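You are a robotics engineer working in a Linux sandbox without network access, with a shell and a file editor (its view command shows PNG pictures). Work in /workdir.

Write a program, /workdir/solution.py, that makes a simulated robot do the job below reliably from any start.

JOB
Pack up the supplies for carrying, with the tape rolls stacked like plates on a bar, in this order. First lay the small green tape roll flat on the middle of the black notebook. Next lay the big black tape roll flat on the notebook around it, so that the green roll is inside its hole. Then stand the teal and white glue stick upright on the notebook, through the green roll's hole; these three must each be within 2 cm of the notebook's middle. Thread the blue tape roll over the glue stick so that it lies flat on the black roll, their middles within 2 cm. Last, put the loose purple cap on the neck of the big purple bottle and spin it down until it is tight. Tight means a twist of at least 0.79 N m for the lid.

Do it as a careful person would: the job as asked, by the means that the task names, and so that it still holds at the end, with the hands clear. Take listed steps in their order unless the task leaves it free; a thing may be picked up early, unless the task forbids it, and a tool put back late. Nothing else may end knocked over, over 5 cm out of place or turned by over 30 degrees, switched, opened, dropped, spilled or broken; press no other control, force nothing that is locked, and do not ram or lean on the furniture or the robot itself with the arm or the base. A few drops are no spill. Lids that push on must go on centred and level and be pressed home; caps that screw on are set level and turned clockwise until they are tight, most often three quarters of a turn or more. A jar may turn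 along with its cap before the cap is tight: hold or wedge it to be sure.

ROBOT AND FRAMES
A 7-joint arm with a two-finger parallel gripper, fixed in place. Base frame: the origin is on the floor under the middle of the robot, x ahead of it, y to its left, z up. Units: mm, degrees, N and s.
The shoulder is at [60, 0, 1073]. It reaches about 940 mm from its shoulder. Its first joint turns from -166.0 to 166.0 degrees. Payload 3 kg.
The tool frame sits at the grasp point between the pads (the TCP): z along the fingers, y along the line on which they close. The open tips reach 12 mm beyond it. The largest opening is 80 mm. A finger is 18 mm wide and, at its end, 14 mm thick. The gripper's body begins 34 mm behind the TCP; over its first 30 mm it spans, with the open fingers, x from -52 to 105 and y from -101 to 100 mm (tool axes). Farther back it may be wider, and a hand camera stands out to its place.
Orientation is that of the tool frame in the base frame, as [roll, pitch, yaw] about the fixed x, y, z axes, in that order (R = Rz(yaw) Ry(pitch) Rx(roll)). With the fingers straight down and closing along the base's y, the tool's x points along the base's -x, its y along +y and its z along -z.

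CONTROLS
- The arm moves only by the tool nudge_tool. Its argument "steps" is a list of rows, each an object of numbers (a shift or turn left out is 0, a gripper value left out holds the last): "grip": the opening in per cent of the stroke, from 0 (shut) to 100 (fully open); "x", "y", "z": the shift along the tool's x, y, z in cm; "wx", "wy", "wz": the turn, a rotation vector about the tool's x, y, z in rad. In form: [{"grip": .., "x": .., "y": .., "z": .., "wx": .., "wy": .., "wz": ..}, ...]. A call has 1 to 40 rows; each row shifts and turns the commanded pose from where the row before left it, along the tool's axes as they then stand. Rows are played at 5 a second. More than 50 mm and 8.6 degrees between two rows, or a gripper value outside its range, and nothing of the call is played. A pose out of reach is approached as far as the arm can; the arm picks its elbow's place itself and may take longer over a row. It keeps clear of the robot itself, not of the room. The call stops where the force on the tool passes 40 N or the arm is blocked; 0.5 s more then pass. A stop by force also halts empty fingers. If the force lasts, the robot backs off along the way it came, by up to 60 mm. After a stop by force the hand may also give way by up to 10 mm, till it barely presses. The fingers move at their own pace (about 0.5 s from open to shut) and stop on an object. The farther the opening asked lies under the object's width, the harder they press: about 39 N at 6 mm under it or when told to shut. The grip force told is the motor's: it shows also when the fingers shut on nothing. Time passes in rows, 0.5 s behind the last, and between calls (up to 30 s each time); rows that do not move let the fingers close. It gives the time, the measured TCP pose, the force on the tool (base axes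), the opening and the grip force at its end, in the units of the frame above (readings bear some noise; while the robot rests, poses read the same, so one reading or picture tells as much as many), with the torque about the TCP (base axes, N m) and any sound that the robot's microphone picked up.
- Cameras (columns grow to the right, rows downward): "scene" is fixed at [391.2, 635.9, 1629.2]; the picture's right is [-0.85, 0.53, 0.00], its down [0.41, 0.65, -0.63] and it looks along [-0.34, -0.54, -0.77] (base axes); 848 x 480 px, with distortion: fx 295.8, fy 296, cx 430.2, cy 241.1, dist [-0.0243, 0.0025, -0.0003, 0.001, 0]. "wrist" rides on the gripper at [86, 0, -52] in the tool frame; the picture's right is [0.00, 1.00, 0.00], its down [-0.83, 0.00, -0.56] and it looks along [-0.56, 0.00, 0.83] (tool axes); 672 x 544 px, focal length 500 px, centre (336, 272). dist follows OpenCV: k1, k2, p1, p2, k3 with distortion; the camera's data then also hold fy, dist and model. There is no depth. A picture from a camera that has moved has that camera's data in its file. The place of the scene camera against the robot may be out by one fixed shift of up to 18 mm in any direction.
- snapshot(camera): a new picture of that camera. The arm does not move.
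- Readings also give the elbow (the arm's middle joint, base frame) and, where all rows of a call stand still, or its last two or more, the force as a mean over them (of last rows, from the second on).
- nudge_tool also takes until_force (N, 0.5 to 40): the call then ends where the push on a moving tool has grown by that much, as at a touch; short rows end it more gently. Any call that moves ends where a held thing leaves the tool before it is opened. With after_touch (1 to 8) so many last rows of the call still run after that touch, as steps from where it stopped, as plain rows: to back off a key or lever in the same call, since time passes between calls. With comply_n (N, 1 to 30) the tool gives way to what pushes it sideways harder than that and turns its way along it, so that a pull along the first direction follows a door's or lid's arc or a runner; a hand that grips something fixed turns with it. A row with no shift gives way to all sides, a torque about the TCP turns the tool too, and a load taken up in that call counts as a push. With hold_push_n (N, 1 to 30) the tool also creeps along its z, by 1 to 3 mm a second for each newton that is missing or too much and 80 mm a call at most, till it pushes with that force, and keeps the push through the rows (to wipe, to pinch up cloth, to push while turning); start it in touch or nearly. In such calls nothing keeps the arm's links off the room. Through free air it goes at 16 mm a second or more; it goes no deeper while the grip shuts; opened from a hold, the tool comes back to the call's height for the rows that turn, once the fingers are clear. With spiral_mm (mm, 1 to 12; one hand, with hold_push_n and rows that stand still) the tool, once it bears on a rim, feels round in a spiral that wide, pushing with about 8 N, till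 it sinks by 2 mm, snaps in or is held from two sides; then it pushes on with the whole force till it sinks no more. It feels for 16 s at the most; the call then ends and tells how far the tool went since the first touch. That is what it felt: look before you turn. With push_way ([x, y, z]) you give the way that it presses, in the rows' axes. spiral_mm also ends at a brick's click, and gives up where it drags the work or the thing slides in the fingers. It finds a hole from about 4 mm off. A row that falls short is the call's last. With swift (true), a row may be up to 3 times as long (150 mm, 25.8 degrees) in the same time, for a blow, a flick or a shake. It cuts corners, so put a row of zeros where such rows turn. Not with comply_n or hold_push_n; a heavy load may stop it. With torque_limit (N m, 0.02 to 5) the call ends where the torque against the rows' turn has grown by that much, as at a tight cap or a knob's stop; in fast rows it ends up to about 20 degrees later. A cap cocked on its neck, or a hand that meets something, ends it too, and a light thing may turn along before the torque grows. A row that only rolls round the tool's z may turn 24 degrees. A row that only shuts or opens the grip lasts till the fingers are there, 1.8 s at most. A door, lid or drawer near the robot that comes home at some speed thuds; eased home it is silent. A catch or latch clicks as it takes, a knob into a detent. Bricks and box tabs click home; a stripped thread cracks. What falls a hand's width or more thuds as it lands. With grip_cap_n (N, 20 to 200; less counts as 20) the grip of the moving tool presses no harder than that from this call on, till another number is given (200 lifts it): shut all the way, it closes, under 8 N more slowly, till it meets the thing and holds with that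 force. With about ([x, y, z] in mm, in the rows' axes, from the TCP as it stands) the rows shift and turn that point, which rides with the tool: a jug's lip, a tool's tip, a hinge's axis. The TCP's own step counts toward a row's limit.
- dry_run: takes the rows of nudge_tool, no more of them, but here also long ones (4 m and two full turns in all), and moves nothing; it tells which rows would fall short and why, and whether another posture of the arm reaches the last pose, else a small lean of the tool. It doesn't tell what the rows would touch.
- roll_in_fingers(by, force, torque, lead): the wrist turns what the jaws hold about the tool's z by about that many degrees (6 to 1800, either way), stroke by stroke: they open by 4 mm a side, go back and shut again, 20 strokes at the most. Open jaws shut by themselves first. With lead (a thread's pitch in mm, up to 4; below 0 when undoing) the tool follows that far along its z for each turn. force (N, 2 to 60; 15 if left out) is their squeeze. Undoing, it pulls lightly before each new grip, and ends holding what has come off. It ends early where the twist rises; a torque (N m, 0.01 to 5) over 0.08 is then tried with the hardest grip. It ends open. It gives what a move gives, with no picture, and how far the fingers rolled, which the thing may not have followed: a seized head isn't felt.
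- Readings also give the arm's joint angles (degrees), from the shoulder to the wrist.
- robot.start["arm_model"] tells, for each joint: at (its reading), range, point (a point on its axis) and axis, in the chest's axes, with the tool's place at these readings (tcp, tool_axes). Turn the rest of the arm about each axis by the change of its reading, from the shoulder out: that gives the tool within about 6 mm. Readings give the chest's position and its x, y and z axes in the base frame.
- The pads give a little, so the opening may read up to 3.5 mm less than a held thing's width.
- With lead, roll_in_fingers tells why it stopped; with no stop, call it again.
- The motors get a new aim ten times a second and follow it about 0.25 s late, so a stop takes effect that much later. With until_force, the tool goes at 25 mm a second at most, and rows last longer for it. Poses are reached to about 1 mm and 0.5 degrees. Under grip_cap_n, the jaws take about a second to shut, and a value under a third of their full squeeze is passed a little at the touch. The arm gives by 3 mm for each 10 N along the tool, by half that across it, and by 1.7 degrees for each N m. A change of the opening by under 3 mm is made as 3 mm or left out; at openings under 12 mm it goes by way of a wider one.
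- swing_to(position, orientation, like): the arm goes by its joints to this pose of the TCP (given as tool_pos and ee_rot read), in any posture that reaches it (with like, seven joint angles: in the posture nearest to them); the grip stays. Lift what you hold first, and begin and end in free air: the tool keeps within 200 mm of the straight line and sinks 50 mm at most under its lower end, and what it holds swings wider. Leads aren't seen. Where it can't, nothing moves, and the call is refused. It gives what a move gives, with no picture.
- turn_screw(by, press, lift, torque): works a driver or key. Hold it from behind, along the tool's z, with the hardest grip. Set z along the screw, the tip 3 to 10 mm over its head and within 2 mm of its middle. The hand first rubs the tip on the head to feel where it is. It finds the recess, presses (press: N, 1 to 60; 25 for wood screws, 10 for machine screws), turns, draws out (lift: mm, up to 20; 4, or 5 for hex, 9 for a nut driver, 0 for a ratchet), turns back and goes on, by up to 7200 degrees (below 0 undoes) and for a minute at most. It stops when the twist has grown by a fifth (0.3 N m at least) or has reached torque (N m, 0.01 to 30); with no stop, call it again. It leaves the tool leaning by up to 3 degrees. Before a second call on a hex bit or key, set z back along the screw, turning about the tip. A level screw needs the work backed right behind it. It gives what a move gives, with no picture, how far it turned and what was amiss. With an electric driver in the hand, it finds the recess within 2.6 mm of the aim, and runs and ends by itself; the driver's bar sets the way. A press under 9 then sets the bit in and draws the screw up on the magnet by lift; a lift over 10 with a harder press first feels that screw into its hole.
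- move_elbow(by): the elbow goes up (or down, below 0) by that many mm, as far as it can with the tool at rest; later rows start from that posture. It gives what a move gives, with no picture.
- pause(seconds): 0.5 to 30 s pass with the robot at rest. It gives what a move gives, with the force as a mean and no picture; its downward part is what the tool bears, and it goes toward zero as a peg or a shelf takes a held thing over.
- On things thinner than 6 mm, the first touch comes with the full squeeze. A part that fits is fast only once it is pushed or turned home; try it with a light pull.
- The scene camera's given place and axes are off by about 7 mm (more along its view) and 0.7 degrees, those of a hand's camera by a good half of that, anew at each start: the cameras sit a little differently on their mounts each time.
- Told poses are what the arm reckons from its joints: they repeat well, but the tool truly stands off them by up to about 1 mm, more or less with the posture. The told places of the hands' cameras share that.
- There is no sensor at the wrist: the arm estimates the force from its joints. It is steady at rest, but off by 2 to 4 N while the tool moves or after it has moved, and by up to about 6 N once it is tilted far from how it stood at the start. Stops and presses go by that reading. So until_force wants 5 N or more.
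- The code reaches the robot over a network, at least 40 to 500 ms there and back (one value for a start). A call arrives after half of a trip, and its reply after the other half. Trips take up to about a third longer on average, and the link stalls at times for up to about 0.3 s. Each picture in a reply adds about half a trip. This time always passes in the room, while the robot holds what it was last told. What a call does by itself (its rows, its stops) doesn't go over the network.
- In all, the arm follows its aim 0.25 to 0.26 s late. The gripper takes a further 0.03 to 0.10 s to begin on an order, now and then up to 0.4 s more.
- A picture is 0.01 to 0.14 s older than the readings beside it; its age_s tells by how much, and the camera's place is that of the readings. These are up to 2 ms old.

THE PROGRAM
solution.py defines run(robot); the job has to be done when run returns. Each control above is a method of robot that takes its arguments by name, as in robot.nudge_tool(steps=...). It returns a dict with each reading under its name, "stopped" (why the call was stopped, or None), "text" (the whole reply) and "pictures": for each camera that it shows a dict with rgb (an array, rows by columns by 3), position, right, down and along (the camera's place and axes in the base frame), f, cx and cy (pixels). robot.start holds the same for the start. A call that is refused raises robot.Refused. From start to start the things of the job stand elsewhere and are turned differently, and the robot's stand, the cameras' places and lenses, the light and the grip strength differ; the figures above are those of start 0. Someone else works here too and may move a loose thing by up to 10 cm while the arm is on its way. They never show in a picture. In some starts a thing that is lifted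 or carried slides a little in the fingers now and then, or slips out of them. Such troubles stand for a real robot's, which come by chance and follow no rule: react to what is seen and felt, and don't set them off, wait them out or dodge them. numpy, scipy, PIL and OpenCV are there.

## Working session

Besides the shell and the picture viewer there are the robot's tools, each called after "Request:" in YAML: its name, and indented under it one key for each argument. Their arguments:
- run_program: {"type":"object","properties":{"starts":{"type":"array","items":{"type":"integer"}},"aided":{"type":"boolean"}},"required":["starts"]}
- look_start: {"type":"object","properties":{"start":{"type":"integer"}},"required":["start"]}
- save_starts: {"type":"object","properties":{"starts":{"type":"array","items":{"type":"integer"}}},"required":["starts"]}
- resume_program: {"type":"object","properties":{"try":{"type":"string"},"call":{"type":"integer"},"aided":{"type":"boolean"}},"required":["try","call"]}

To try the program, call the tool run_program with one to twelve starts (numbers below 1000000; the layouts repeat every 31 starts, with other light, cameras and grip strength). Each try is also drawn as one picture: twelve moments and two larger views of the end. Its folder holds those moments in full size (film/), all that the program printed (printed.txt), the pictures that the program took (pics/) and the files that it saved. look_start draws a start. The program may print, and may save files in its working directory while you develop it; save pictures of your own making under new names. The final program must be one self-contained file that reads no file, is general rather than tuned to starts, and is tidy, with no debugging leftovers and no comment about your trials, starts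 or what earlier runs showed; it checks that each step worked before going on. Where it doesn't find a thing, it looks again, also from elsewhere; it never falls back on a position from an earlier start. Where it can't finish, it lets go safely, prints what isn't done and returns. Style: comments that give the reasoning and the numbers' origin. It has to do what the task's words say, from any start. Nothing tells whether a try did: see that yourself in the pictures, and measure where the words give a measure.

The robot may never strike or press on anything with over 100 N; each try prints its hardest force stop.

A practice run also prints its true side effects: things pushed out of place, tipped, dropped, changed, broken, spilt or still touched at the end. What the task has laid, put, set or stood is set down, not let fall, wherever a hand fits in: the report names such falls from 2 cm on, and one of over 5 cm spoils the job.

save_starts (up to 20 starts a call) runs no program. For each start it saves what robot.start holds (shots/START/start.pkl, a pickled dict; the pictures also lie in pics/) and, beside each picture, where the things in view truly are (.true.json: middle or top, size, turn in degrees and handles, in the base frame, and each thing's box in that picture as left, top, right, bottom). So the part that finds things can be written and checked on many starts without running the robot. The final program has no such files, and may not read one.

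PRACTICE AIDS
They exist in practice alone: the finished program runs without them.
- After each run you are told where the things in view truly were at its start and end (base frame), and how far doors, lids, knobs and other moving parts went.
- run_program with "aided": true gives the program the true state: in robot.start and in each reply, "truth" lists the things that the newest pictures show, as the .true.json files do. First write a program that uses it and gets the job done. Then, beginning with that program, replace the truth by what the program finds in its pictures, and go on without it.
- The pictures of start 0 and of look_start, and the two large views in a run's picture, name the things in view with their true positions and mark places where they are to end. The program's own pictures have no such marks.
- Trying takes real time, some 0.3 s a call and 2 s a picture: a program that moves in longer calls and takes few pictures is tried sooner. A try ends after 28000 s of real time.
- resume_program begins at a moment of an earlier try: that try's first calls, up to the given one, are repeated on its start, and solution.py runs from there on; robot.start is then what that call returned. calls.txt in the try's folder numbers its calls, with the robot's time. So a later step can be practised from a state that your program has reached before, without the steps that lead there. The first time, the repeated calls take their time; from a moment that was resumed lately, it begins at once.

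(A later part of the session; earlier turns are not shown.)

```bash
cd /workdir; cat src/p4_job.py
```

```text
# Handling

# How each thing is taken, in mm: the TCP's distance from its axis and depth under its top, the opening on the way
# down, the width to be expected, and the opening to let go. The big rolls are wider than the hand opens, so they are
# taken by the wall. Depths are as great as the counter, the green roll inside the black one, and the glue stick
# under the palm allow.
Grip = collections.namedtuple('Grip', 'aside depth opening width release')
GRIPS = {'green': Grip(0, 4, 80, 61, 76), 'black': Grip(47.7, 12, 42, 19, 33), 'glue': Grip(0, 25, 40, 24, 40),
         'blue': Grip(47, 5, 34, 17, 24), 'cap': Grip(0, 18, 80, 57, 80)}
STACK = ('green', 'black', 'glue', 'blue')
GUIDES = {'green': 'notebook', 'black': 'green', 'glue': 'green', 'blue': 'glue', 'cap': 'mouth'}   # what each is centred on
HOVER = {'green': 45, 'black': 50, 'glue': 72, 'blue': 72, 'cap': 54}   # 20 mm or more over what it has to pass
WORDS = {'notebook': 'the notebook', 'green': 'the green tape roll', 'black': 'the black tape roll',
         'glue': 'the glue stick', 'blue': 'the blue tape roll', 'mouth': 'the bottle', 'cap': 'the cap'}
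PALM = 34.0          # the gripper's body begins this far behind the TCP
TOUCH = 6.0          # N; the force estimate is off by up to 4 N on the move
STIFFNESS = 2.0      # N per mm that the commanded pose lies under the hand
TIGHTEST = -5.0      # mm of clearance that will do: the posts are that much fatter than the things that they cover
SPINS = place_of(np.zeros(3), turn(np.outer(range(0, 360, 12), UP)))   # to a round thing, all these turns are alike


def as_pose(place):
    return pose_of(place[..., :3, 3], place[..., :3, :3])


def poses_for(places, in_hand):
    """The poses of the hand that put a thing, held as `in_hand`, at these places, as far as the wrist turns."""
    poses = as_pose(places @ np.linalg.inv(in_hand))
    return poses[(poses[:, 3] >= SPIN_RANGE[0]) & (poses[:, 3] <= SPIN_RANGE[1]) & (np.hypot(*poses[:, 4:].T) < 72)]


def holds(name, toppled):
    """The ways to hold a thing, each as its place in the tool frame."""
    grip, top = GRIPS[name], SHAPES[name].height / 2
    if not toppled:   # tilted, the tips' corners come 1 mm lower for each 8 degrees, and the hand stays that much higher
        return [np.linalg.inv(place_of([0, aside, top - grip.depth + abs(pitch) / 8], turn([0, pitch, 0]) @ DOWN))
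                for pitch in range(-28, 29, 4) for aside in {grip.aside, -grip.aside}]
    # It is taken anywhere along its length and from any side, 5 mm short of its axis to spare the fingertips.
    # Being off centre leaves one finger more room.
    ways = [np.linalg.inv(place_of([0, 0, z], turn([0, pitch, 0]) @ DOWN) @ place_of([0, aside, -5]))
            for pitch in range(-180, 180, 6) for z in np.linspace(10 - top, top - 10, 5) for aside in (-4, 0, 4)]
    return [way for way in ways if corners_of(name, way, 0)[:, 2].min() > 2 - PALM]


def loaded_balls(name, in_hand):
    """Balls over the closed hand and both rims of what it holds."""
    shape = SHAPES[name]
    rims = np.vstack([circle(12) * (shape.radius - 9) + end * (shape.height / 2 - 9) * UP for end in (-1, 1)])
    return np.vstack([hand_balls(GRIPS[name].width), np.column_stack([apply(in_hand, rims), np.full(len(rims), 10)])])


class Handler:
    """Looks for, takes, carries and sets down the things on the counter."""

    def __init__(self, robot):
        self.robot, self.arm = robot, Arm(robot)
        self.dice = np.random.default_rng(0)
        self.mount_error = np.zeros(3)
        self.bench = None
        self.view = None      # the latest picture
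        self.held = None      # the name of the thing in the hand,
        self.in_hand = None   # and its place in the tool frame
        self.homes = {}       # where each thing stood on the counter: a spot known to be free and level
        self.stale = set()    # things that may no longer be where they were last seen

    # Moving

    def go(self, *corners, **options):
        if not self.arm.move(*corners, **options):
            raise Trouble(self.arm.reading['stopped'] or 'a pose was out of reach')

    def balls(self):
        return loaded_balls(self.held, self.in_hand) if self.held else hand_balls(self.arm.width)

    def travel(self, goal):
        def toll(poses):
            """A load may slip, so it is kept low, over the counter and off other things."""
            if not self.held or not len(poses):
                return np.ones(len(poses))
            shape, load = SHAPES[self.held], (tool_place(poses) @ self.in_hand)[:, :3, 3]
            height = np.maximum(poses[:, 2] - self.bench.level - 90, 0)
            beside = self.bench.room(load, self.held) - max(shape.radius, shape.height / 2)
            return 1 + height / 200 + 5 * (self.bench.overhang(load) > -60) + 3 * ramp(beside, 50, 0)

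        self.go(*plan(self.arm.aim, goal, self.balls(), self.bench.posts([self.held]), toll), step=30)
        self.arm.raise_elbow()

    def rise(self, toward):
        """Takes the empty hand up to the height of the survey, clear of everything, facing a point."""
        self.travel(np.array([*(SHOULDER + 390 * heading(azimuth(toward)))[:2], 1380, 0, 0, 0]))

    def feel_down(self, pose, beyond):
        """Lowers the hand to a touch, at most `beyond` mm under the pose; gives how far above the pose that came."""
        if self.arm.move(raised(pose, -beyond), step=4, until_force=TOUCH):
            return None
        return self.arm.aim[2] - pose[2]

    def gaps(self, poses, balls, skip, rise):
        """The clearance of poses that are entered from `rise` mm straight above.

        Only fingers and load may come down to the counter."""
        if not len(poses):
            return np.zeros(0)
        posts = self.bench.posts(skip, floor=False)
        gaps = [clearance(raised(poses, dz), balls, posts) for dz in np.linspace(0, rise, 4)]
        return np.min(gaps + [clearance(poses, hand_balls(0)[:-4], self.bench.posts(skip)[:1]) + 10], 0)

    def easiest(self, poses, gaps):
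        """The index of the pose with most room, least tilt and least turning of the wrist."""
        if not np.any(gaps >= TIGHTEST):
            raise Trouble('there is no room for the hand')
        # Pointing outward is the cheapest tilt, as the hand reaches farther so.
        tilts = np.abs(poses[:, 4:]) @ [1, 0.4] + 0.2 * np.maximum(poses[:, 5], 0)
        turning = np.abs(poses[:, 3] - self.arm.aim[3]) + np.abs(poses[:, 3] - 20)
        return int(np.argmax(2 * np.minimum(gaps, 10) + np.minimum(gaps, 25) - tilts - 0.02 * turning))

    # Looking

    def picture(self):
        return self.robot.snapshot(camera='wrist')['pictures']['wrist']

    def look(self):
        self.view = View(self.picture(), self.mount_error, finger_corners(self.arm.width))
        if self.held:
            self.check_load()
            self.view = self.view.without([corners_of(self.held, self.view.tool @ self.in_hand, 4)])
        return self.view

    def check_load(self):
        """Makes sure that the load is still there, and follows it if it has slid down in the fingers."""
        if abs(self.arm.width - GRIPS[self.held].width) > 5:
            raise Trouble(WORDS[self.held] + ' is not properly in the hand')
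        shape, place = SHAPES.get('held ' + self.held, SHAPES[self.held]), self.view.tool @ self.in_hand
        slid, match = refine(self.view, shape, place, [0, 0, 9, 0, 0, 0], (7, 4, 2.5), 0.25, prior=0.01)
        # Little of the load is in sight, so only a clearly better fit counts.
        if match > outline_match(self.view, shape, place[None], 2.5, 0.25)[0][0] + 0.15:
            self.in_hand = np.linalg.inv(self.view.tool) @ slid

    def sweep(self, rings):
        """Pictures from high over the counter, along arcs (radius, bearings) round the robot."""
        pictures = []
        for radius, bearings in rings:
            for bearing in sorted(bearings, reverse=bool(azimuth(self.arm.aim) > np.mean(bearings))):
                # Some 300 mm over the shoulder, the hand is well above the bottle and sees half a metre of counter.
                self.arm.swing(np.array([*(SHOULDER + radius * heading(bearing))[:2], 1500 - 0.31 * radius, 0, 0, 2]))
                pictures.append(self.picture())
        return pictures

    def views_of(self, pictures):
        return [View(picture, self.mount_error, finger_corners(self.arm.width)) for picture in pictures]

    def survey(self):
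        self.arm.grip(STROKE)
        near = self.sweep([(390, range(-55, 96, 25))])
        far = self.sweep([(550, range(-40, 81, 30))])
        self.mount_error = calibrate(near + far, self.arm.width)[0]
        views = self.views_of(near + far)
        bench = Bench(views)
        for rings in ((), [(330, range(-92, 110, 25)), (480, range(-80, 100, 25))]):
            views += self.views_of(self.sweep(rings))
            missing = [WORDS[name] for name in WORDS if not bench.find_afar(name, views)]
            if not missing:
                bench.map_clutter(views)
                self.bench, self.homes = bench, {name: place[:2, 3] for name, place in bench.places.items()}
                return
        raise Trouble('not found: ' + ', '.join(missing))

    def overlook(self, name, spin):
        """Looks at the surroundings of a thing from 330 mm away, with an empty hand."""
        target = self.bench.places[name][:3, 3]
        poses = np.array([[*target, spin, 0, pitch] for pitch in range(-30, 31, 10)], float)
        poses = pose_of(target - axes_of(poses) @ apply(MOUNT, np.array([[0, 0, 330.0]]))[0], axes_of(poses))
        gaps = clearance(poses, self.balls(), self.bench.posts())
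        if gaps.max() < MARGIN:
            return False
        self.travel(poses[self.easiest(poses, gaps)])
        return self.bench.find_near(name, self.look()) and (name != 'cap' or self.bench.tell_ends(self.view))

    def hunt(self, name):
        """Finds a thing again: from several sides round where it was, then all over the counter."""
        self.stale.add(name)
        if not any(self.overlook(name, spin) for spin in (0, 90, 170, -80)):
            self.rise(self.arm.aim)
            views = self.views_of(self.sweep([(360, range(-67, 110, 25)), (550, range(-55, 96, 30))]))
            if not self.bench.find_afar(name, views, TILTS[name]):
                raise Trouble('not found: ' + WORDS[name])
        self.stale.discard(name)

    def viewpoint(self, name, pose):
        """A free pose near the given one from which the named thing is in sight past the load."""
        shifts = np.array([(x, y, z) for x in (40, 0, -40, -80) for y in range(-120, 121, 30) for z in (0, 40, 80, 130)])
        points = pose[:3] + shifts @ turn((azimuth(pose) + pose[3]) * UP).T
        poses = pose_of(points, np.tile(axes_of(pose), (len(shifts), 1, 1)))
        places = self.view.tool @ np.linalg.inv(tool_place(poses)) @ self.bench.places[name]
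        shares = outline_match(self.view, SHAPES[name], places, 10)[1]
        gaps = clearance(poses, self.balls(), self.bench.posts([self.held]))
        scores = (100 * np.minimum(shares, 0.6 if name == 'notebook' else 0.9) - np.abs(shifts) @ [0.08, 0.08, 0.15]
                  + 10 * np.minimum(gaps - MARGIN, 0) - np.maximum(self.bench.overhang(poses), 0))
        return poses[np.argmax(scores)]

    # Taking and setting down

    def goal(self, name):
        """Where the thing is to end. A cap's rim comes to rest 3.5 mm under the mouth."""
        guide = self.bench.places[GUIDES[name]][:3, 3]
        foot = guide[2] - 3.5 if name == 'cap' else self.bench.level + SUPPORTS[3 if name == 'blue' else 1]
        return place_of([*guide[:2], foot + SHAPES[name].height / 2])

    def placings(self, name, in_hand, home_tilt=None):
        """The poses that put the thing at its goal, or else at its home with the given tilt, and their clearances."""
        if home_tilt is None:
            # The blue roll goes down 9 mm off centre, which leaves the finger in its hole room beside the glue stick.
            places = self.goal(name) @ SPINS @ place_of([0, 9 * np.sign(np.linalg.inv(in_hand)[1, 3]) * (name == 'blue'), 0])
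            skip = (name, 'mouth') if name == 'cap' else ('notebook', *STACK[:STACK.index(name) + 1])
        else:
            home = place_of([*self.homes[name], self.bench.resting_level(name, home_tilt)]) @ SPINS
            places = np.vstack([home @ place_of(np.zeros(3), turn([0, tilt, 0])) for tilt in {home_tilt, -home_tilt}])
            skip = (name,)
        poses = poses_for(places, in_hand)
        return poses, self.gaps(poses, loaded_balls(name, in_hand), skip, HOVER[name])

    def placing(self):
        poses, gaps = self.placings(self.held, self.in_hand)
        return poses[self.easiest(poses, gaps)]

    def choose_grasp(self, name, rise, homeward):
        """The pose from which to take a thing. The hold must suit where it goes as well: its goal, or its home.

        A toppled thing is to be stood on its home; where no hold allows that, it is first laid there on its side."""
        place, toppled = self.bench.places[name], self.bench.toppled(name)
        places, options = squared(place, heading(azimuth(SHOULDER + place[:3, 2]) + 90)) @ SPINS, []
        for in_hand in holds(name, toppled):
            poses = poses_for(places, in_hand)
            poses = poses[np.abs(poses[:, 4]) < 3] if toppled else poses   # both fingertips equally low
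            gaps = self.gaps(poses, hand_balls(GRIPS[name].opening), (name,), rise)
            options += [(in_hand, poses, gaps)] * bool(np.any(gaps >= TIGHTEST))
        for home_tilt in (0, 90) if toppled else (0,) if homeward else (None, 0):
            gaps = [np.minimum(gaps, self.placings(name, in_hand, home_tilt)[1].max(initial=-np.inf))
                    for in_hand, _, gaps in options]
            if any(some.max() >= TIGHTEST for some in gaps):
                poses = np.vstack([poses for _, poses, _ in options])
                return poses[self.easiest(poses, np.concatenate(gaps))]
        raise Trouble('there is no room to take ' + WORDS[name])

    def approach(self, name, homeward):
        """Brings the open fingers just over a thing; gives the grasp, or None if the thing is not where it was."""
        grip, place = GRIPS[name], self.bench.places[name]
        low = grip.depth + TIP + 15
        # The way there ends with the tips above the small things, wherever those may stand by now.
        high = max(low + 30, self.bench.level + 125 - (place[2, 3] + SHAPES[name].half_height(tilt_of(place)) - grip.depth))
        grasp = self.choose_grasp(name, high, homeward)
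        relative = np.linalg.inv(place) @ tool_place(grasp)
        self.arm.grip(grip.opening)
        self.travel(raised(grasp, high))
        for height in (high, low):
            self.go(raised(grasp, height), step=25)
            seen = self.bench.find_near(name, self.look())
            now = squared(self.bench.places[name], place[:3, 1])
            change = np.linalg.inv(place) @ now
            if not seen or np.linalg.norm(change[:3, 3]) > 20 or tilt_of(change) > 10:
                self.go(raised(grasp, high))
                if not seen:
                    self.hunt(name)
                return None
            grasp = as_pose(now @ relative)
        self.go(raised(grasp, low))
        return grasp

    def take(self, name, homeward=False):
        """Grips a thing and lifts it clear of where it stood."""
        for _ in range(4):
            grasp = self.approach(name, homeward)
            if grasp is not None:
                break
        else:
            raise Trouble(WORDS[name] + ' is never where it was just seen')
        self.stale.add(name)
        if not self.arm.move(grasp, step=5, until_force=8) and self.arm.aim[2] > grasp[2] + 4:
            raise Trouble('the fingers met something on the way to ' + WORDS[name])
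        self.arm.grip(0)
        if abs(self.arm.width - GRIPS[name].width) > 5:
            raise Trouble('the fingers missed ' + WORDS[name])
        place = self.bench.places[name]
        if self.bench.on_counter(name):
            self.homes[name] = place[:2, 3]
        gripped = squared(np.linalg.inv(tool_place(self.arm.measured())) @ place, [0, 1, 0])
        if not GRIPS[name].aside:   # the closing fingers have centred it
            gripped[1, 3] = 0
        self.held, self.in_hand = name, gripped
        self.go(raised(grasp, 30), step=10)
        self.look()
        if np.linalg.norm((self.in_hand - gripped)[:3, 3]) > 0.4 * (GRIPS[name].depth + TIP):
            raise Trouble(WORDS[name] + ' slid in the fingers')
        if not self.bench.on_counter(name):   # it must first clear whatever it lay in
            self.go(raised(grasp, HOVER[name]), step=10)

    def let_go(self):
        """Opens the fingers round the thing just set down and draws them out upward."""
        name, self.held = self.held, None
        self.bench.places[name] = tool_place(self.arm.aim) @ self.in_hand
        self.arm.grip(GRIPS[name].release)
        self.go(raised(self.arm.aim, GRIPS[name].depth + TIP + 15), step=10)

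    def bring(self):
        """Carries the load until it hovers over its goal, seen afresh; gives the pose that sets it down."""
        name, guide = self.held, GUIDES[self.held]

        def has_stayed(view):
            before = self.bench.places[guide][:3, 3]
            return self.bench.find_near(guide, view) and flat_distance(before, self.bench.places[guide][:3, 3]) < 20

        for extra in (0, 60, 120):
            self.travel(self.viewpoint(guide, raised(self.placing(), HOVER[name] + extra)))
            if seen := has_stayed(self.look()):
                self.travel(raised(self.placing(), HOVER[name]))
                # Where the load does not hide it, the guide is measured once more from here.
                seen = self.bench.share_in_sight(guide, self.look()) < 0.5 or has_stayed(self.view)
                break
        if not seen:
            self.stale.add(guide)
            raise Trouble(WORDS[guide] + ' is not where it was')
        pose = self.placing()
        self.go(raised(pose, HOVER[name]))
        return pose

    def put_back(self):
        """Sets the load down on its home: upright if the hold allows, else on its side."""
        poses, gaps = self.placings(self.held, self.in_hand, 0)
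        if not np.any(gaps >= TIGHTEST):
            poses, gaps = self.placings(self.held, self.in_hand, 90)
            gaps = np.minimum(gaps, self.dice.uniform(0, 25, len(gaps)))   # turned anew, it offers other holds
        pose = poses[self.easiest(poses, gaps)]
        if np.abs(pose - self.arm.aim)[[0, 1, 4, 5]].max() > 10:
            self.travel(raised(pose, HOVER[self.held]))
        self.go(np.array([*pose[:2], self.arm.aim[2], *pose[3:]]))
        self.feel_down(pose, 15)
        self.let_go()
```

```bash
cd /workdir; cat src/p3_bench.py src/p5_run.py
```

```text
# The counter and the things on it

def stacked_height(*names):
    return sum(SHAPES[name].height for name in names)


# The heights above the counter at which a thing may rest.
SUPPORTS = (0, stacked_height('notebook'), stacked_height('notebook', 'green'), stacked_height('notebook', 'black'))
CAP_SEAT = MOUTH_HEIGHT - 5.5     # and that of the cap's rim once it is screwed down
UNMOVED = ('notebook', 'mouth')   # these are never carried, so they stay flat on the counter
# The tilts at which a thing is sought: one that has fallen may lean on another, or lie on its side.
TILTS = {'green': (0, 25), 'black': (0, 25), 'blue': (0, 25), 'glue': (0, 30, 60, 90), 'cap': (0, 25, 90),
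         'notebook': (0,), 'mouth': (0,)}
FLIP = place_of(np.zeros(3), DOWN)


def corners_of(name, place, spare):
    """Points whose hull covers a thing, with `spare` mm all round."""
    shape = SHAPES[name]
    if name == 'notebook':
        return apply(place, rounded_box(155 + 2 * spare, 210 + 2 * spare, 11, 0)[0])
    if name == 'mouth':
        body = rounded_box(165 + 2 * spare, 92 + 2 * spare, 28, 2)[0] - MOUTH_HEIGHT * UP
        return apply(place, np.vstack([body, body + 200 * UP, circle(8) * (32 + spare) + 2 * spare * UP]))
    return apply(place, np.vstack([circle(16) * (shape.radius + spare) + end * (shape.height / 2 + spare) * UP
                                   for end in (-1, 1)]))


def parts_of(name, place):
    """A thing as convex parts: a roll is cut into sectors, so that its hole stays open."""
    shape = SHAPES[name]
    if not shape.hole:
        return [corners_of(name, place, 1)]
    return [apply(place, np.array([radius * heading(way + side) + end * shape.height / 2 * UP for side in (0, 20)
                                   for radius in (shape.hole, shape.radius) for end in (-1, 1)]))
            for way in range(0, 360, 20)]


def level_grid(step, level):
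    """Points of a level plane over all that the arm can reach."""
    span = np.arange(-1100, 1100, step)
    return np.stack(np.meshgrid(SHOULDER[0] + span, SHOULDER[1] + span, level), -1)[:, :, 0]


def counter_height(views):
    """The height at which neighbouring pictures agree best on the grain of the wood."""
    def agreement(level):
        grid, grains = level_grid(5.0, level), []
        for view in views:
            shade, wood = view.at('dark', grid), cv2.erode(view.at('wood', grid) * view.at('free', grid), np.ones((5, 5)))
            grains.append(np.clip(shade - cv2.GaussianBlur(shade, (0, 0), 1.5), -0.05, 0.05) * wood)
        return sum(np.sum(a * b) for a, b in zip(grains, grains[1:]))

    rough = max(np.arange(700, 1060, 10.0), key=agreement)   # from a low table up to the shoulder
    return float(max(rough + np.arange(-8, 9, 2), key=agreement))


class Bench:
    """What is known of the counter and of the things on it."""

    def __init__(self, views):
        self.level = counter_height(views)
        self.places = {}                  # where each thing was last seen; the bottle goes by its mouth
        self.clutter = np.zeros((0, 4))   # posts that cover all other standing things
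        self.litter = np.zeros((0, 3))    # points on all other things, flat ones too
        grid = level_grid(10.0, self.level)
        # The varnished wood is far more orange than floor and walls.
        warmth = np.max([view.at('warm', grid) * (view.at('free', grid) > 0.99) for view in views], 0)
        wood = warmth > np.percentile(warmth[warmth > 0], 90) - 0.3
        patches = ndimage.label(ndimage.binary_opening(wood, iterations=2))[0]
        largest = patches == 1 + np.argmax(np.bincount(patches.ravel())[1:])
        self.edge = ConvexHull(grid[largest][:, :2]).equations
        # The big rolls' known sizes tell their distance, and so the counter's height, to about 2 mm.
        levels = [self.level]
        for name in ('black', 'blue'):
            for view in views if self.find_afar(name, views) else ():
                place, match = refine(view, SHAPES[name], self.places[name], [6, 6, 8, 0, 0, 0], (5, 3, 1.6, 1), 0.9)
                levels += [place[2, 3] - SHAPES[name].height / 2] * (match >= GOOD_MATCH[name])
        self.level = float(np.median(levels))

    def overhang(self, points):
        """How far points lie beyond the counter's edge; below 0 over the counter."""
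        return np.max(points[..., :2] @ self.edge[:, :2].T + self.edge[:, 2], -1)

    def resting_level(self, name, tilt=0):
        return self.level + (MOUTH_HEIGHT if name == 'mouth' else SHAPES[name].half_height(tilt))

    def toppled(self, name):
        return tilt_of(self.places[name]) > 35

    def on_counter(self, name):
        return tilt_of(self.places[name]) < 6 and self.places[name][2, 3] < self.resting_level(name) + 7

    def candidates(self, name, view, tilts, supports, **where):
        """Rough places of a thing that rests at one of the tilts on one of the supports, the best first."""
        if name == 'cap' and 'mouth' in self.places:   # parts of the bottle can pass for the cap
            view = view.without([corners_of('mouth', self.places['mouth'], 0)])
        found = []
        for tilt in tilts:
            yaws = range(0, 360, 12 if tilt > 45 else 30) if tilt else range(0, 180, 10 if name == 'notebook' else 180)
            for support in supports:
                found += search(view, SHAPES[name], self.resting_level(name, tilt) + support, yaws, tilt, **where)
        return [place for place, _ in sorted(found, key=lambda pair: -pair[1]) if self.overhang(place[:3, 3]) < 0]

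    def find_afar(self, name, views, tilts=(0,)):
        """Looks for a thing on the counter in wide views; tells whether it was there."""
        found = [refine(view, SHAPES[name], place, [4, 4, 0, 0, 0, 4 * (name == 'notebook' or tilt_of(place) > 0)], (4, 2.5))
                 for view in views for place in self.candidates(name, view, tilts, (0,))[:3]]
        place, match = max(found, key=lambda pair: pair[1], default=(None, 0))
        if match >= GOOD_MATCH[name]:
            self.note(name, place, views)
        return match >= GOOD_MATCH[name]

    def unhidden(self, view, name, place):
        """The view without whatever stands before the named thing, if that is at the place."""
        eye, foot = view.camera[:3, 3], place[2, 3] - SHAPES[name].half_height(tilt_of(place))
        solids = [part for other in self.places if other != name for part in parts_of(other, self.places[other])]
        return view.without([part for part in solids if part[:, 2].max() > foot + 25
                             and flat_distance(part.mean(0), eye) < flat_distance(place[:3, 3], eye) + 10])

    def share_in_sight(self, name, view):
        return outline_match(self.unhidden(view, name, self.places[name]), SHAPES[name], self.places[name][None], 2)[1][0]

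    def find_near(self, name, view):
        """Looks for a thing in a close view, where it should be and else round about; tells whether it was there."""
        shape, believed, oblong = SHAPES[name], self.places[name], name == 'notebook'
        # The notebook has a ragged spiral on one side, and is too large to be all in sight.
        slacks, need = ((6, 4, 3), 0.3) if oblong else ((4, 2, 1), 0.45)

        def fit(place):
            level = place_of(place[:3, 3], turn(azimuth(place[:3, 0] + SHOULDER) * UP))
            clear = self.unhidden(view, name, place)
            best = refine(clear, shape, level, [4, 4, 2.5 * (not oblong), 0, 0, 2 * oblong], slacks, need)
            if name in UNMOVED or best[1] > 0.85:
                return best
            # Only a clearly better fit shows that the thing leans or lies. One that points at the camera shows
            # nothing: seen so, a thing without a hole is a mere disc, which fits the top of an upright one too.
            tilted, match = refine(clear, shape, place, [5, 5, 6, 7, 7, 0], (7, 5) + slacks, need, place[:3, :3])
            disc = not shape.hole and abs(unit(view.camera[:3, 3] - tilted[:3, 3]) @ tilted[:3, 2]) > 0.98
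            return (tilted, match - 0.12) if match - 0.12 > best[1] and tilt_of(tilted) > 4 and not disc else best

        place, match = fit(believed)
        if match < GOOD_MATCH[name] + 0.15:
            others = self.candidates(name, view, TILTS[name], (0,) if name in UNMOVED else SUPPORTS,
                                     around=believed[:3, 3], within=300, need=need)
            place, match = max([(place, match)] + [fit(other) for other in others[:4]], key=lambda pair: pair[1])
        if match < GOOD_MATCH[name]:
            return False
        tilt, ray = 90 * round(tilt_of(place) / 90), place[:3, 3] - view.camera[:3, 3]
        rise, former = (where[2, 3] - self.resting_level(name, tilt) for where in (place, believed))
        # Size tells distance, but poorly for a thin thing far off. Within that doubt, it rests where it did.
        doubt = max(7, 0.6 * np.linalg.norm(ray) / shape.radius)
        support = min(SUPPORTS + (CAP_SEAT,) * (name == 'cap'),
                      key=lambda height: abs(height - rise) - doubt * (abs(height - former) < 4))
        if abs(tilt_of(place) - tilt) < 4 and abs(rise - support) < doubt:
            # Against the wood a roll's outline is sharp enough to improve the counter's height. Everywhere
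            # else the height of what a thing rests on is better known than its distance from the camera.
            self.level += rise / 2 * (support == 0 and shape.hole > 0)
            centre = place[:3, 3] + ray * (self.resting_level(name, tilt) + support - place[2, 3]) / ray[2]
            place = place_of(centre, place[:3, :3])
            place = refine(self.unhidden(view, name, place), shape, place, [2, 2, 0, 0, 0, 0], slacks[1:], need)[0]
        self.note(name, place, [view])
        return True

    def tell_ends(self, view):
        """Finds which end of the cap is the open one; tells whether either faced the camera enough for that."""
        place = self.places['cap']
        facing = unit(view.camera[:3, 3] - place[:3, 3]) @ place[:3, 2]
        end = SHAPES['cap'].height / 2 * np.sign(facing) * UP
        inner, rim = (view.at('dark', apply(place, circle(24) * radius + end)[None]) for radius in (21, 27.5))
        # Inside, the open end is about half as bright as its rim, whereas the top is of one shade.
        if (np.percentile(inner, 70) - np.median(rim) > 0.7) == (facing > 0):
            self.places['cap'] = place @ FLIP
        return abs(facing) > 0.25

    def note(self, name, place, views):
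        if name == 'cap' and name in self.places and place[:3, 2] @ self.places[name][:3, 2] < 0:
            place = place @ FLIP   # its outline is the same both ways up
        if name == 'mouth':
            # The round mouth tells nothing of how the bottle is turned; its body does.
            if name in self.places and flat_distance(place[:3, 3], self.places[name][:3, 3]) < 20:
                place = place_of(place[:3, 3], self.places[name][:3, :3])
            else:
                feet = place_of(place[:3, 3] - MOUTH_HEIGHT * UP, turn(np.outer(range(0, 180, 4), UP)))
                matches = np.sum([np.prod(outline_match(view, SHAPES['bottle'], feet, 8), 0) for view in views], 0)
                place = place_of(place[:3, 3], feet[np.argmax(matches), :3, :3])
        self.places[name] = place

    def map_clutter(self, views):
        """Covers all other things with posts: a column is taken as filled for as long as no view sees wood through it."""
        views = [view.without([corners_of(name, place, 10) for name, place in self.places.items()]) for view in views]
        grid = level_grid(10.0, self.level)

        def sight(points):
            free = np.array([view.at('free', points) > 0.99 for view in views])
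            return free, np.any(free & np.array([view.at('wood', points) > 0.5 for view in views]), 0)

        bare = ndimage.binary_erosion(sight(grid)[1]).astype(np.uint8)
        filled, top = self.overhang(grid) < -10, np.zeros(bare.shape)
        stands = np.zeros_like(filled)
        for height in range(10, 300, 10):
            points = grid + height * UP
            free, clear = sight(points)
            filled &= ~clear & (free.sum(0) >= 2)
            top[filled] = height
            # A flat cloth fills columns too, but only a standing thing hides wood that another view sees.
            for view, sees in zip(views, free):
                eye = view.camera[:3, 3]
                behind = eye + (points - eye) * (eye[2] - self.level) / (eye[2] - self.level - height)
                cells = ((behind - grid[0, 0])[..., :2] / 10).astype(np.float32)
                stands |= filled & sees & (cv2.remap(bare, cells, None, cv2.INTER_NEAREST) > 0)
        tops = ndimage.maximum_filter(top * stands * (top >= 30), 2)[::2, ::2]
        spots = grid[::2, ::2][tops > 0] - 5
        self.clutter = np.column_stack([spots[:, :2], np.full(len(spots), 20), self.level + 10 + tops[tops > 0]])
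        # Pens and the like are too low and thin for that, but flaw the wood at about the same spot in every view.
        fine = level_grid(5.0, self.level + 4)
        sees = np.array([view.at('free', fine) > 0.99 for view in views])
        flaws = ndimage.maximum_filter(sees & np.array([view.at('wood', fine) < 0.5 for view in views]), (1, 3, 3))
        self.litter = fine[np.all(flaws | ~sees, 0) & (sees.sum(0) >= 2) & (self.overhang(fine) < -10)]

    def room(self, points, held):
        """How far points lie, seen from above, from anything that a fall of the held thing could knock about."""
        loose = [corners_of(name, place, 0) for name, place in self.places.items() if name not in (held, *UNMOVED)]
        return KDTree(np.vstack([self.litter, *loose])[:, :2]).query(points[:, :2])[0]

    def posts(self, skip=(), floor=True):
        """All obstacles as posts. The floor is as high as the notebook, which also covers pens and the like."""
        posts = [(0, 0, 5000, self.level + stacked_height('notebook'))] if floor else []
        for name, place in self.places.items():
            if name == 'mouth':
                # The body is 165 x 92 mm and ends 17 mm under the mouth; the collar stands 31 mm over it.
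                body = apply(place, np.array([[x, 0, -17] for x in (-38, 0, 38)]))
                posts += [(*point[:2], 48, point[2]) for point in body]
                posts += [(*place[:2, 3], 32, place[2, 3] + 31)] * (name not in skip)
            elif name == 'notebook':   # only its rim can be in the way of a finger that reaches down beside it
                edge, outward = rounded_box(155, 210, 11, 8)
                rim = apply(place, edge - 12 * outward + 6.5 * UP)
                posts += [(*point[:2], 16, point[2]) for point in rim] * (not floor and name not in skip)
            elif name not in skip:
                points = corners_of(name, place, 0)
                posts.append((*place[:2, 3], np.linalg.norm(points[:, :2] - place[:2, 3], axis=1).max(), points[:, 2].max()))
        return np.vstack([np.reshape(posts, (-1, 4)), self.clutter])


# The job

TIGHT = 0.79       # N m, as the job asks
SEAL = 0.046       # N m that the twist grows for each degree past the cap's seat: the measured stiffness of its seal
FOOTING = 0.0133   # N m of twist at which the bottle slides on the counter, for each newton with which it bears on it
WEIGHT = 17.0      # N, of the full bottle, as weighed by the arm
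PUSH = 32.0        # N on the cap at most; calls stop at 40 N, and the force read swings by 7 N or so in a turn
SPAN = 14.0        # degrees each way in a stroke, so that a bottle that turns along stays within the 30 allowed


class Job(Handler):
    """The steps of the job, each checked before the next."""

    def __init__(self, robot):
        super().__init__(robot)
        self.placed = []   # the things that the hand has set down in the stack
        self.capped = self.tight = self.reviewed = False
        self.twist = 0.0   # N m that the cap is reckoned to hold
        self.steady = 0    # full grips of rocking since the cap last came back
        self.push = PUSH

    def in_place(self, name):
        """Flat, at its height and near the middle, a thing can only be round or inside the others as it should.

        The job allows 20 mm; the green roll gets less, since the others are centred on it."""
        place, middle = self.bench.places[name], self.bench.places['black' if name == 'blue' else 'notebook']
        return (tilt_of(place) < 6 and abs(place[2, 3] - self.goal(name)[2, 3]) < 7
                and flat_distance(place[:3, 3], middle[:3, 3]) < (18 if 'black' in self.placed + [name] else 12))

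    def astray(self, name):
        """Tells whether a thing must first go home: it has toppled, or lies on notebook or stack aslant or out of turn."""
        place = self.bench.places[name]
        near = flat_distance(place[:3, 3], self.bench.places['notebook'][:3, 3]) < 150
        ready = name == (*STACK, 'cap')[len(self.placed)] and tilt_of(place) < 6
        return (name not in self.placed + ['cap'] * self.capped and not ready
                and (self.bench.toppled(name) or (near and not self.bench.on_counter(name))))

    def set_down(self, name):
        """Takes a thing to its goal, and lets go only once it is felt to stand at the right height."""
        self.take(name)
        for _ in range(2):
            pose = self.bring()
            if name in STACK and not all(map(self.in_place, self.placed)):
                raise Trouble('the stack has been disturbed')
            height = self.feel_down(pose, 15)
            if name == 'cap' and height is not None and height > 20:
                height = self.feel_round(pose)
            if self.arm.width < 5:
                break
            if height is not None and height < 8:
                return self.let_go()
            self.go(raised(pose, HOVER[name]), step=10)
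        raise Trouble(WORDS[name] + ' does not go down to its place')

    def stack(self, name):
        self.set_down(name)
        self.go(raised(self.arm.aim, 45))
        if not (self.bench.find_near(name, self.look()) and self.in_place(name)):
            self.hunt(name)
        self.stale.discard(name)
        if not self.in_place(name):
            raise Trouble(WORDS[name] + ' did not come to lie in its place')
        self.placed.append(name)
        if name == 'blue':   # it may have brushed the glue stick
            self.stale.add('glue')

    def review(self, name):
        """Finds a thing again. The stack is not taken apart for it before a look from another side agrees."""
        before = self.bench.places[name]
        self.hunt(name)
        if name in self.placed and not self.in_place(name):
            seen, self.bench.places[name] = self.bench.places[name], before
            if not self.overlook(name, 60):
                self.bench.places[name] = seen
        if name == 'cap' and self.capped:
            cap = self.bench.places[name][:3, 3]
            self.capped = cap[2] > self.bench.level + CAP_SEAT
            if self.capped:   # the bottle creeps as it is rocked, and only the cap still tells where its mouth is
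                self.bench.places['mouth'][:2, 3] = cap[:2]

    # The cap

    def feel_round(self, pose):
        """The cap has just 1 mm of play on the neck, so from the rim it is felt home; gives its height over the pose."""
        self.arm.play([{}] * 3, hold_push_n=8, spiral_mm=6, push_way=(axes_of(pose).T @ -UP).tolist())
        self.arm.aim = self.arm.measured()
        return self.arm.aim[2] - pose[2]

    def cap_pose(self, height):
        """The least leaning pose on the bottle's axis, `height` mm over the mouth, with room for a stroke each way."""
        mouth = self.bench.places['mouth']
        point = mouth[:3, 3] + height * UP
        # An upright hand's tips reach well under the cap; on the bottle's broad sides they have most room there.
        broadside = wrap(azimuth(mouth[:3, 0] + SHOULDER) - azimuth(point), 20, 180)
        for spin, lean in [(broadside, 0)] + [(0, lean) for lean in range(4, 33, 2)]:
            poses = np.array([[*point, spin + side * (SPAN + 4), 0, -lean] for side in (-1, 1)])
            if clearance(poses, hand_balls(STROKE)[:-4], self.bench.posts(('cap', 'mouth'))).min() >= MARGIN:
                return poses.mean(0)
        raise Trouble('the bottle is out of reach')

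    def press(self, force):
        """Moves the commanded pose up or down until the hand bears on the cap with this force."""
        for _ in range(5):
            missing = force - self.arm.reading['ft_force'][2]
            if abs(missing) < 1.5:
                break
            self.arm.move(raised(self.arm.aim, -np.clip(missing / STIFFNESS, -15, 7)), step=2)

    def spin_to(self, above, spin):
        self.arm.move(np.array([*above[:2], self.arm.aim[2], above[3] + spin, *above[4:]]))

    def grip_cap(self, above, spin):
        """Takes the cap with the palm on its top: the palm carries the push and leaves the pads' friction for the twist."""
        self.spin_to(above, spin)
        self.press(12)
        self.arm.grip(0)
        if abs(self.arm.width - GRIPS['cap'].width) > 3:
            raise Trouble('the fingers missed the cap on the bottle')

    def release_cap(self, above, stood=None):
        """Lets go of the cap. Before that, a bottle that has turned along is turned back; unpressed, it follows."""
        if stood is not None:
            self.press(0)
            self.spin_to(above, stood)
        self.arm.grip(STROKE)
        self.go(np.array([*above[:3], self.arm.aim[3], *above[4:]]))

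    def screw_down(self):
        """Turns the cap clockwise, stroke by stroke, till the bottle turns along; then tightens it.

        The arm's own estimate of the torque is too coarse for this, so the camera watches the bottle."""
        top = SHAPES['cap'].height - 3.5
        self.stale.add('cap')
        clear = self.cap_pose(top + TIP + 20)
        self.travel(clear)
        self.go(self.cap_pose(top - PALM + 16), step=10)
        self.feel_down(self.arm.aim, 30)
        above = raised(self.arm.aim, 3)
        self.go(above)
        views = {}
        for spin in np.linspace(-SPAN, SPAN, 5):
            self.spin_to(above, spin)
            views[spin] = self.look()
        dial = Dial(views)
        for _ in range(int(400 / SPAN)):   # two full turns and more
            self.grip_cap(above, SPAN)
            self.spin_to(above, -SPAN)
            stood = dial.read(self.look())
            if stood > 3 - SPAN:
                self.release_cap(above, stood)
                break
            self.release_cap(above)
        # The grips lie at different angles, so that one that sits badly is not repeated.
        full = 0
        for count, spin in enumerate((14, 4, 10, 0) * 2, 1):
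            full += self.tighten(above, dial, spin)
            # The reckoned twist runs high if the cap creeps in the fingers, hence four grips and a fifth to spare.
            # It runs low if the bottle clings to the counter; but the rocking twists with about 1 N m, and a cap
            # that has taken six grips of it without coming back holds that much.
            self.tight = (full >= 4 and self.twist > 1.2 * TIGHT) or self.steady >= 6
            if self.tight or (count == 3 and not full):   # without a full grip, the hand is set on afresh
                break
        self.go(clear, step=10)
        if not self.tight:
            raise Trouble('the cap is not tight yet')
        self.stale.discard('cap')

    def tighten(self, above, dial, spin):
        """Tightens the cap further in one grip; tells whether that ran its full course.

        The one hand cannot hold the bottle too, so it presses the bottle onto the counter."""
        def drag(to):
            self.press(self.push)
            self.spin_to(above, to)
            return dial.read(self.look())

        self.grip_cap(above, spin)
        first = drag(spin - SPAN)
        if first < spin - SPAN + 4:   # the bottle has not slid, so the cap still turns easily
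            self.twist, self.steady = 0.0, 0
            self.release_cap(above, first)
            return False
        # The bottle has slid, which tells the twist so far. For the rest it is rocked: back from rest, and at once
        # sharply clockwise. Its inertia adds to the twist at each sharp turn, and the cap keeps what it gains.
        axis = np.radians(axes_of(self.arm.aim).T @ UP)
        rows = [dict(zip(('wx', 'wy', 'wz'), map(float, angle * axis))) for angle in (25.5, -25.5, 0)]
        for _ in range(3):
            self.press(self.push - 3)   # the force swings more in swift rows
            smooth = self.arm.play(rows * 13, swift=True)
            if not smooth:
                break
        last = drag(spin - SPAN - 5)   # under the same strain as at first, so that the give of arm and pads cancels
        self.twist = max(self.twist, FOOTING * (WEIGHT + self.push)) + SEAL * (first - last)
        self.steady = self.steady + smooth if last < first + 2 else 0   # two readings may differ by 2 degrees
        self.release_cap(above, last)
        self.push = np.clip(self.push + (1 if smooth else -2), PUSH - 6, PUSH)   # as hard as stays under the stop
        return smooth

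    # The whole

    def step(self):
        """Does what is due next; tells whether anything was."""
        if self.bench is None:
            self.survey()
        for name in sorted(self.stale):
            self.review(name)
        while not all(map(self.in_place, self.placed)):
            self.placed.pop()
        astray = [name for name in (*STACK, 'cap') if self.astray(name)]
        if astray:
            self.take(astray[-1], homeward=True)
            self.put_back()
            self.stale |= {'black'} & set(self.placed[-2:])   # the rest is measured as it is built on, or at the end
        elif len(self.placed) < len(STACK):
            self.stack(STACK[len(self.placed)])
        elif not self.capped:
            self.set_down('cap')
            self.stale.discard('cap')
            self.capped = True
        elif not self.tight:
            self.screw_down()
        elif not self.reviewed:   # a last look at what shows of the stack
            self.stale |= {'glue', 'blue'}
            self.reviewed = True
        else:
            self.rise((self.bench.places['mouth'] + self.bench.places['notebook'])[:3, 3] / 2)
            return False
        return True

    def recover(self):
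        """Frees the hand after a trouble: a load is put back, and the fingers leave upward."""
        if self.held and self.arm.width > 5:
            try:
                return self.put_back()
            except Trouble:
                if self.held and self.arm.width > 5:
                    self.feel_down(self.arm.aim, 300)
                    return self.let_go()
        if self.held:   # it has dropped, so the search begins under the hand
            below = (tool_place(self.arm.aim) @ self.in_hand)[:2, 3]
            self.bench.places[self.held], self.held = place_of([*below, self.bench.resting_level(self.held)]), None
        else:
            self.arm.grip(self.arm.width + 10)
        self.arm.move(raised(self.arm.aim, 70), step=15)

    def undone(self):
        steps = [f'{WORDS[name]} is not in its place' for name in STACK if name in self.stale or name not in self.placed]
        return steps + ['the cap is not screwed on tight'] * (not self.tight)


def run(robot):
    job, troubles = Job(robot), collections.Counter()
    for _ in range(40):   # the job has eight steps; the rest is for setting things right
        try:
            if not job.step():
                break
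        except (Trouble, robot.Refused) as trouble:
            print('Trouble:', trouble)
            troubles[str(trouble)] += 1
            with contextlib.suppress(Trouble, robot.Refused):
                job.recover()
            if troubles[str(trouble)] == 5:
                break
    print('Not done: ' + '; '.join(job.undone()) if job.undone() else 'Done.')
```

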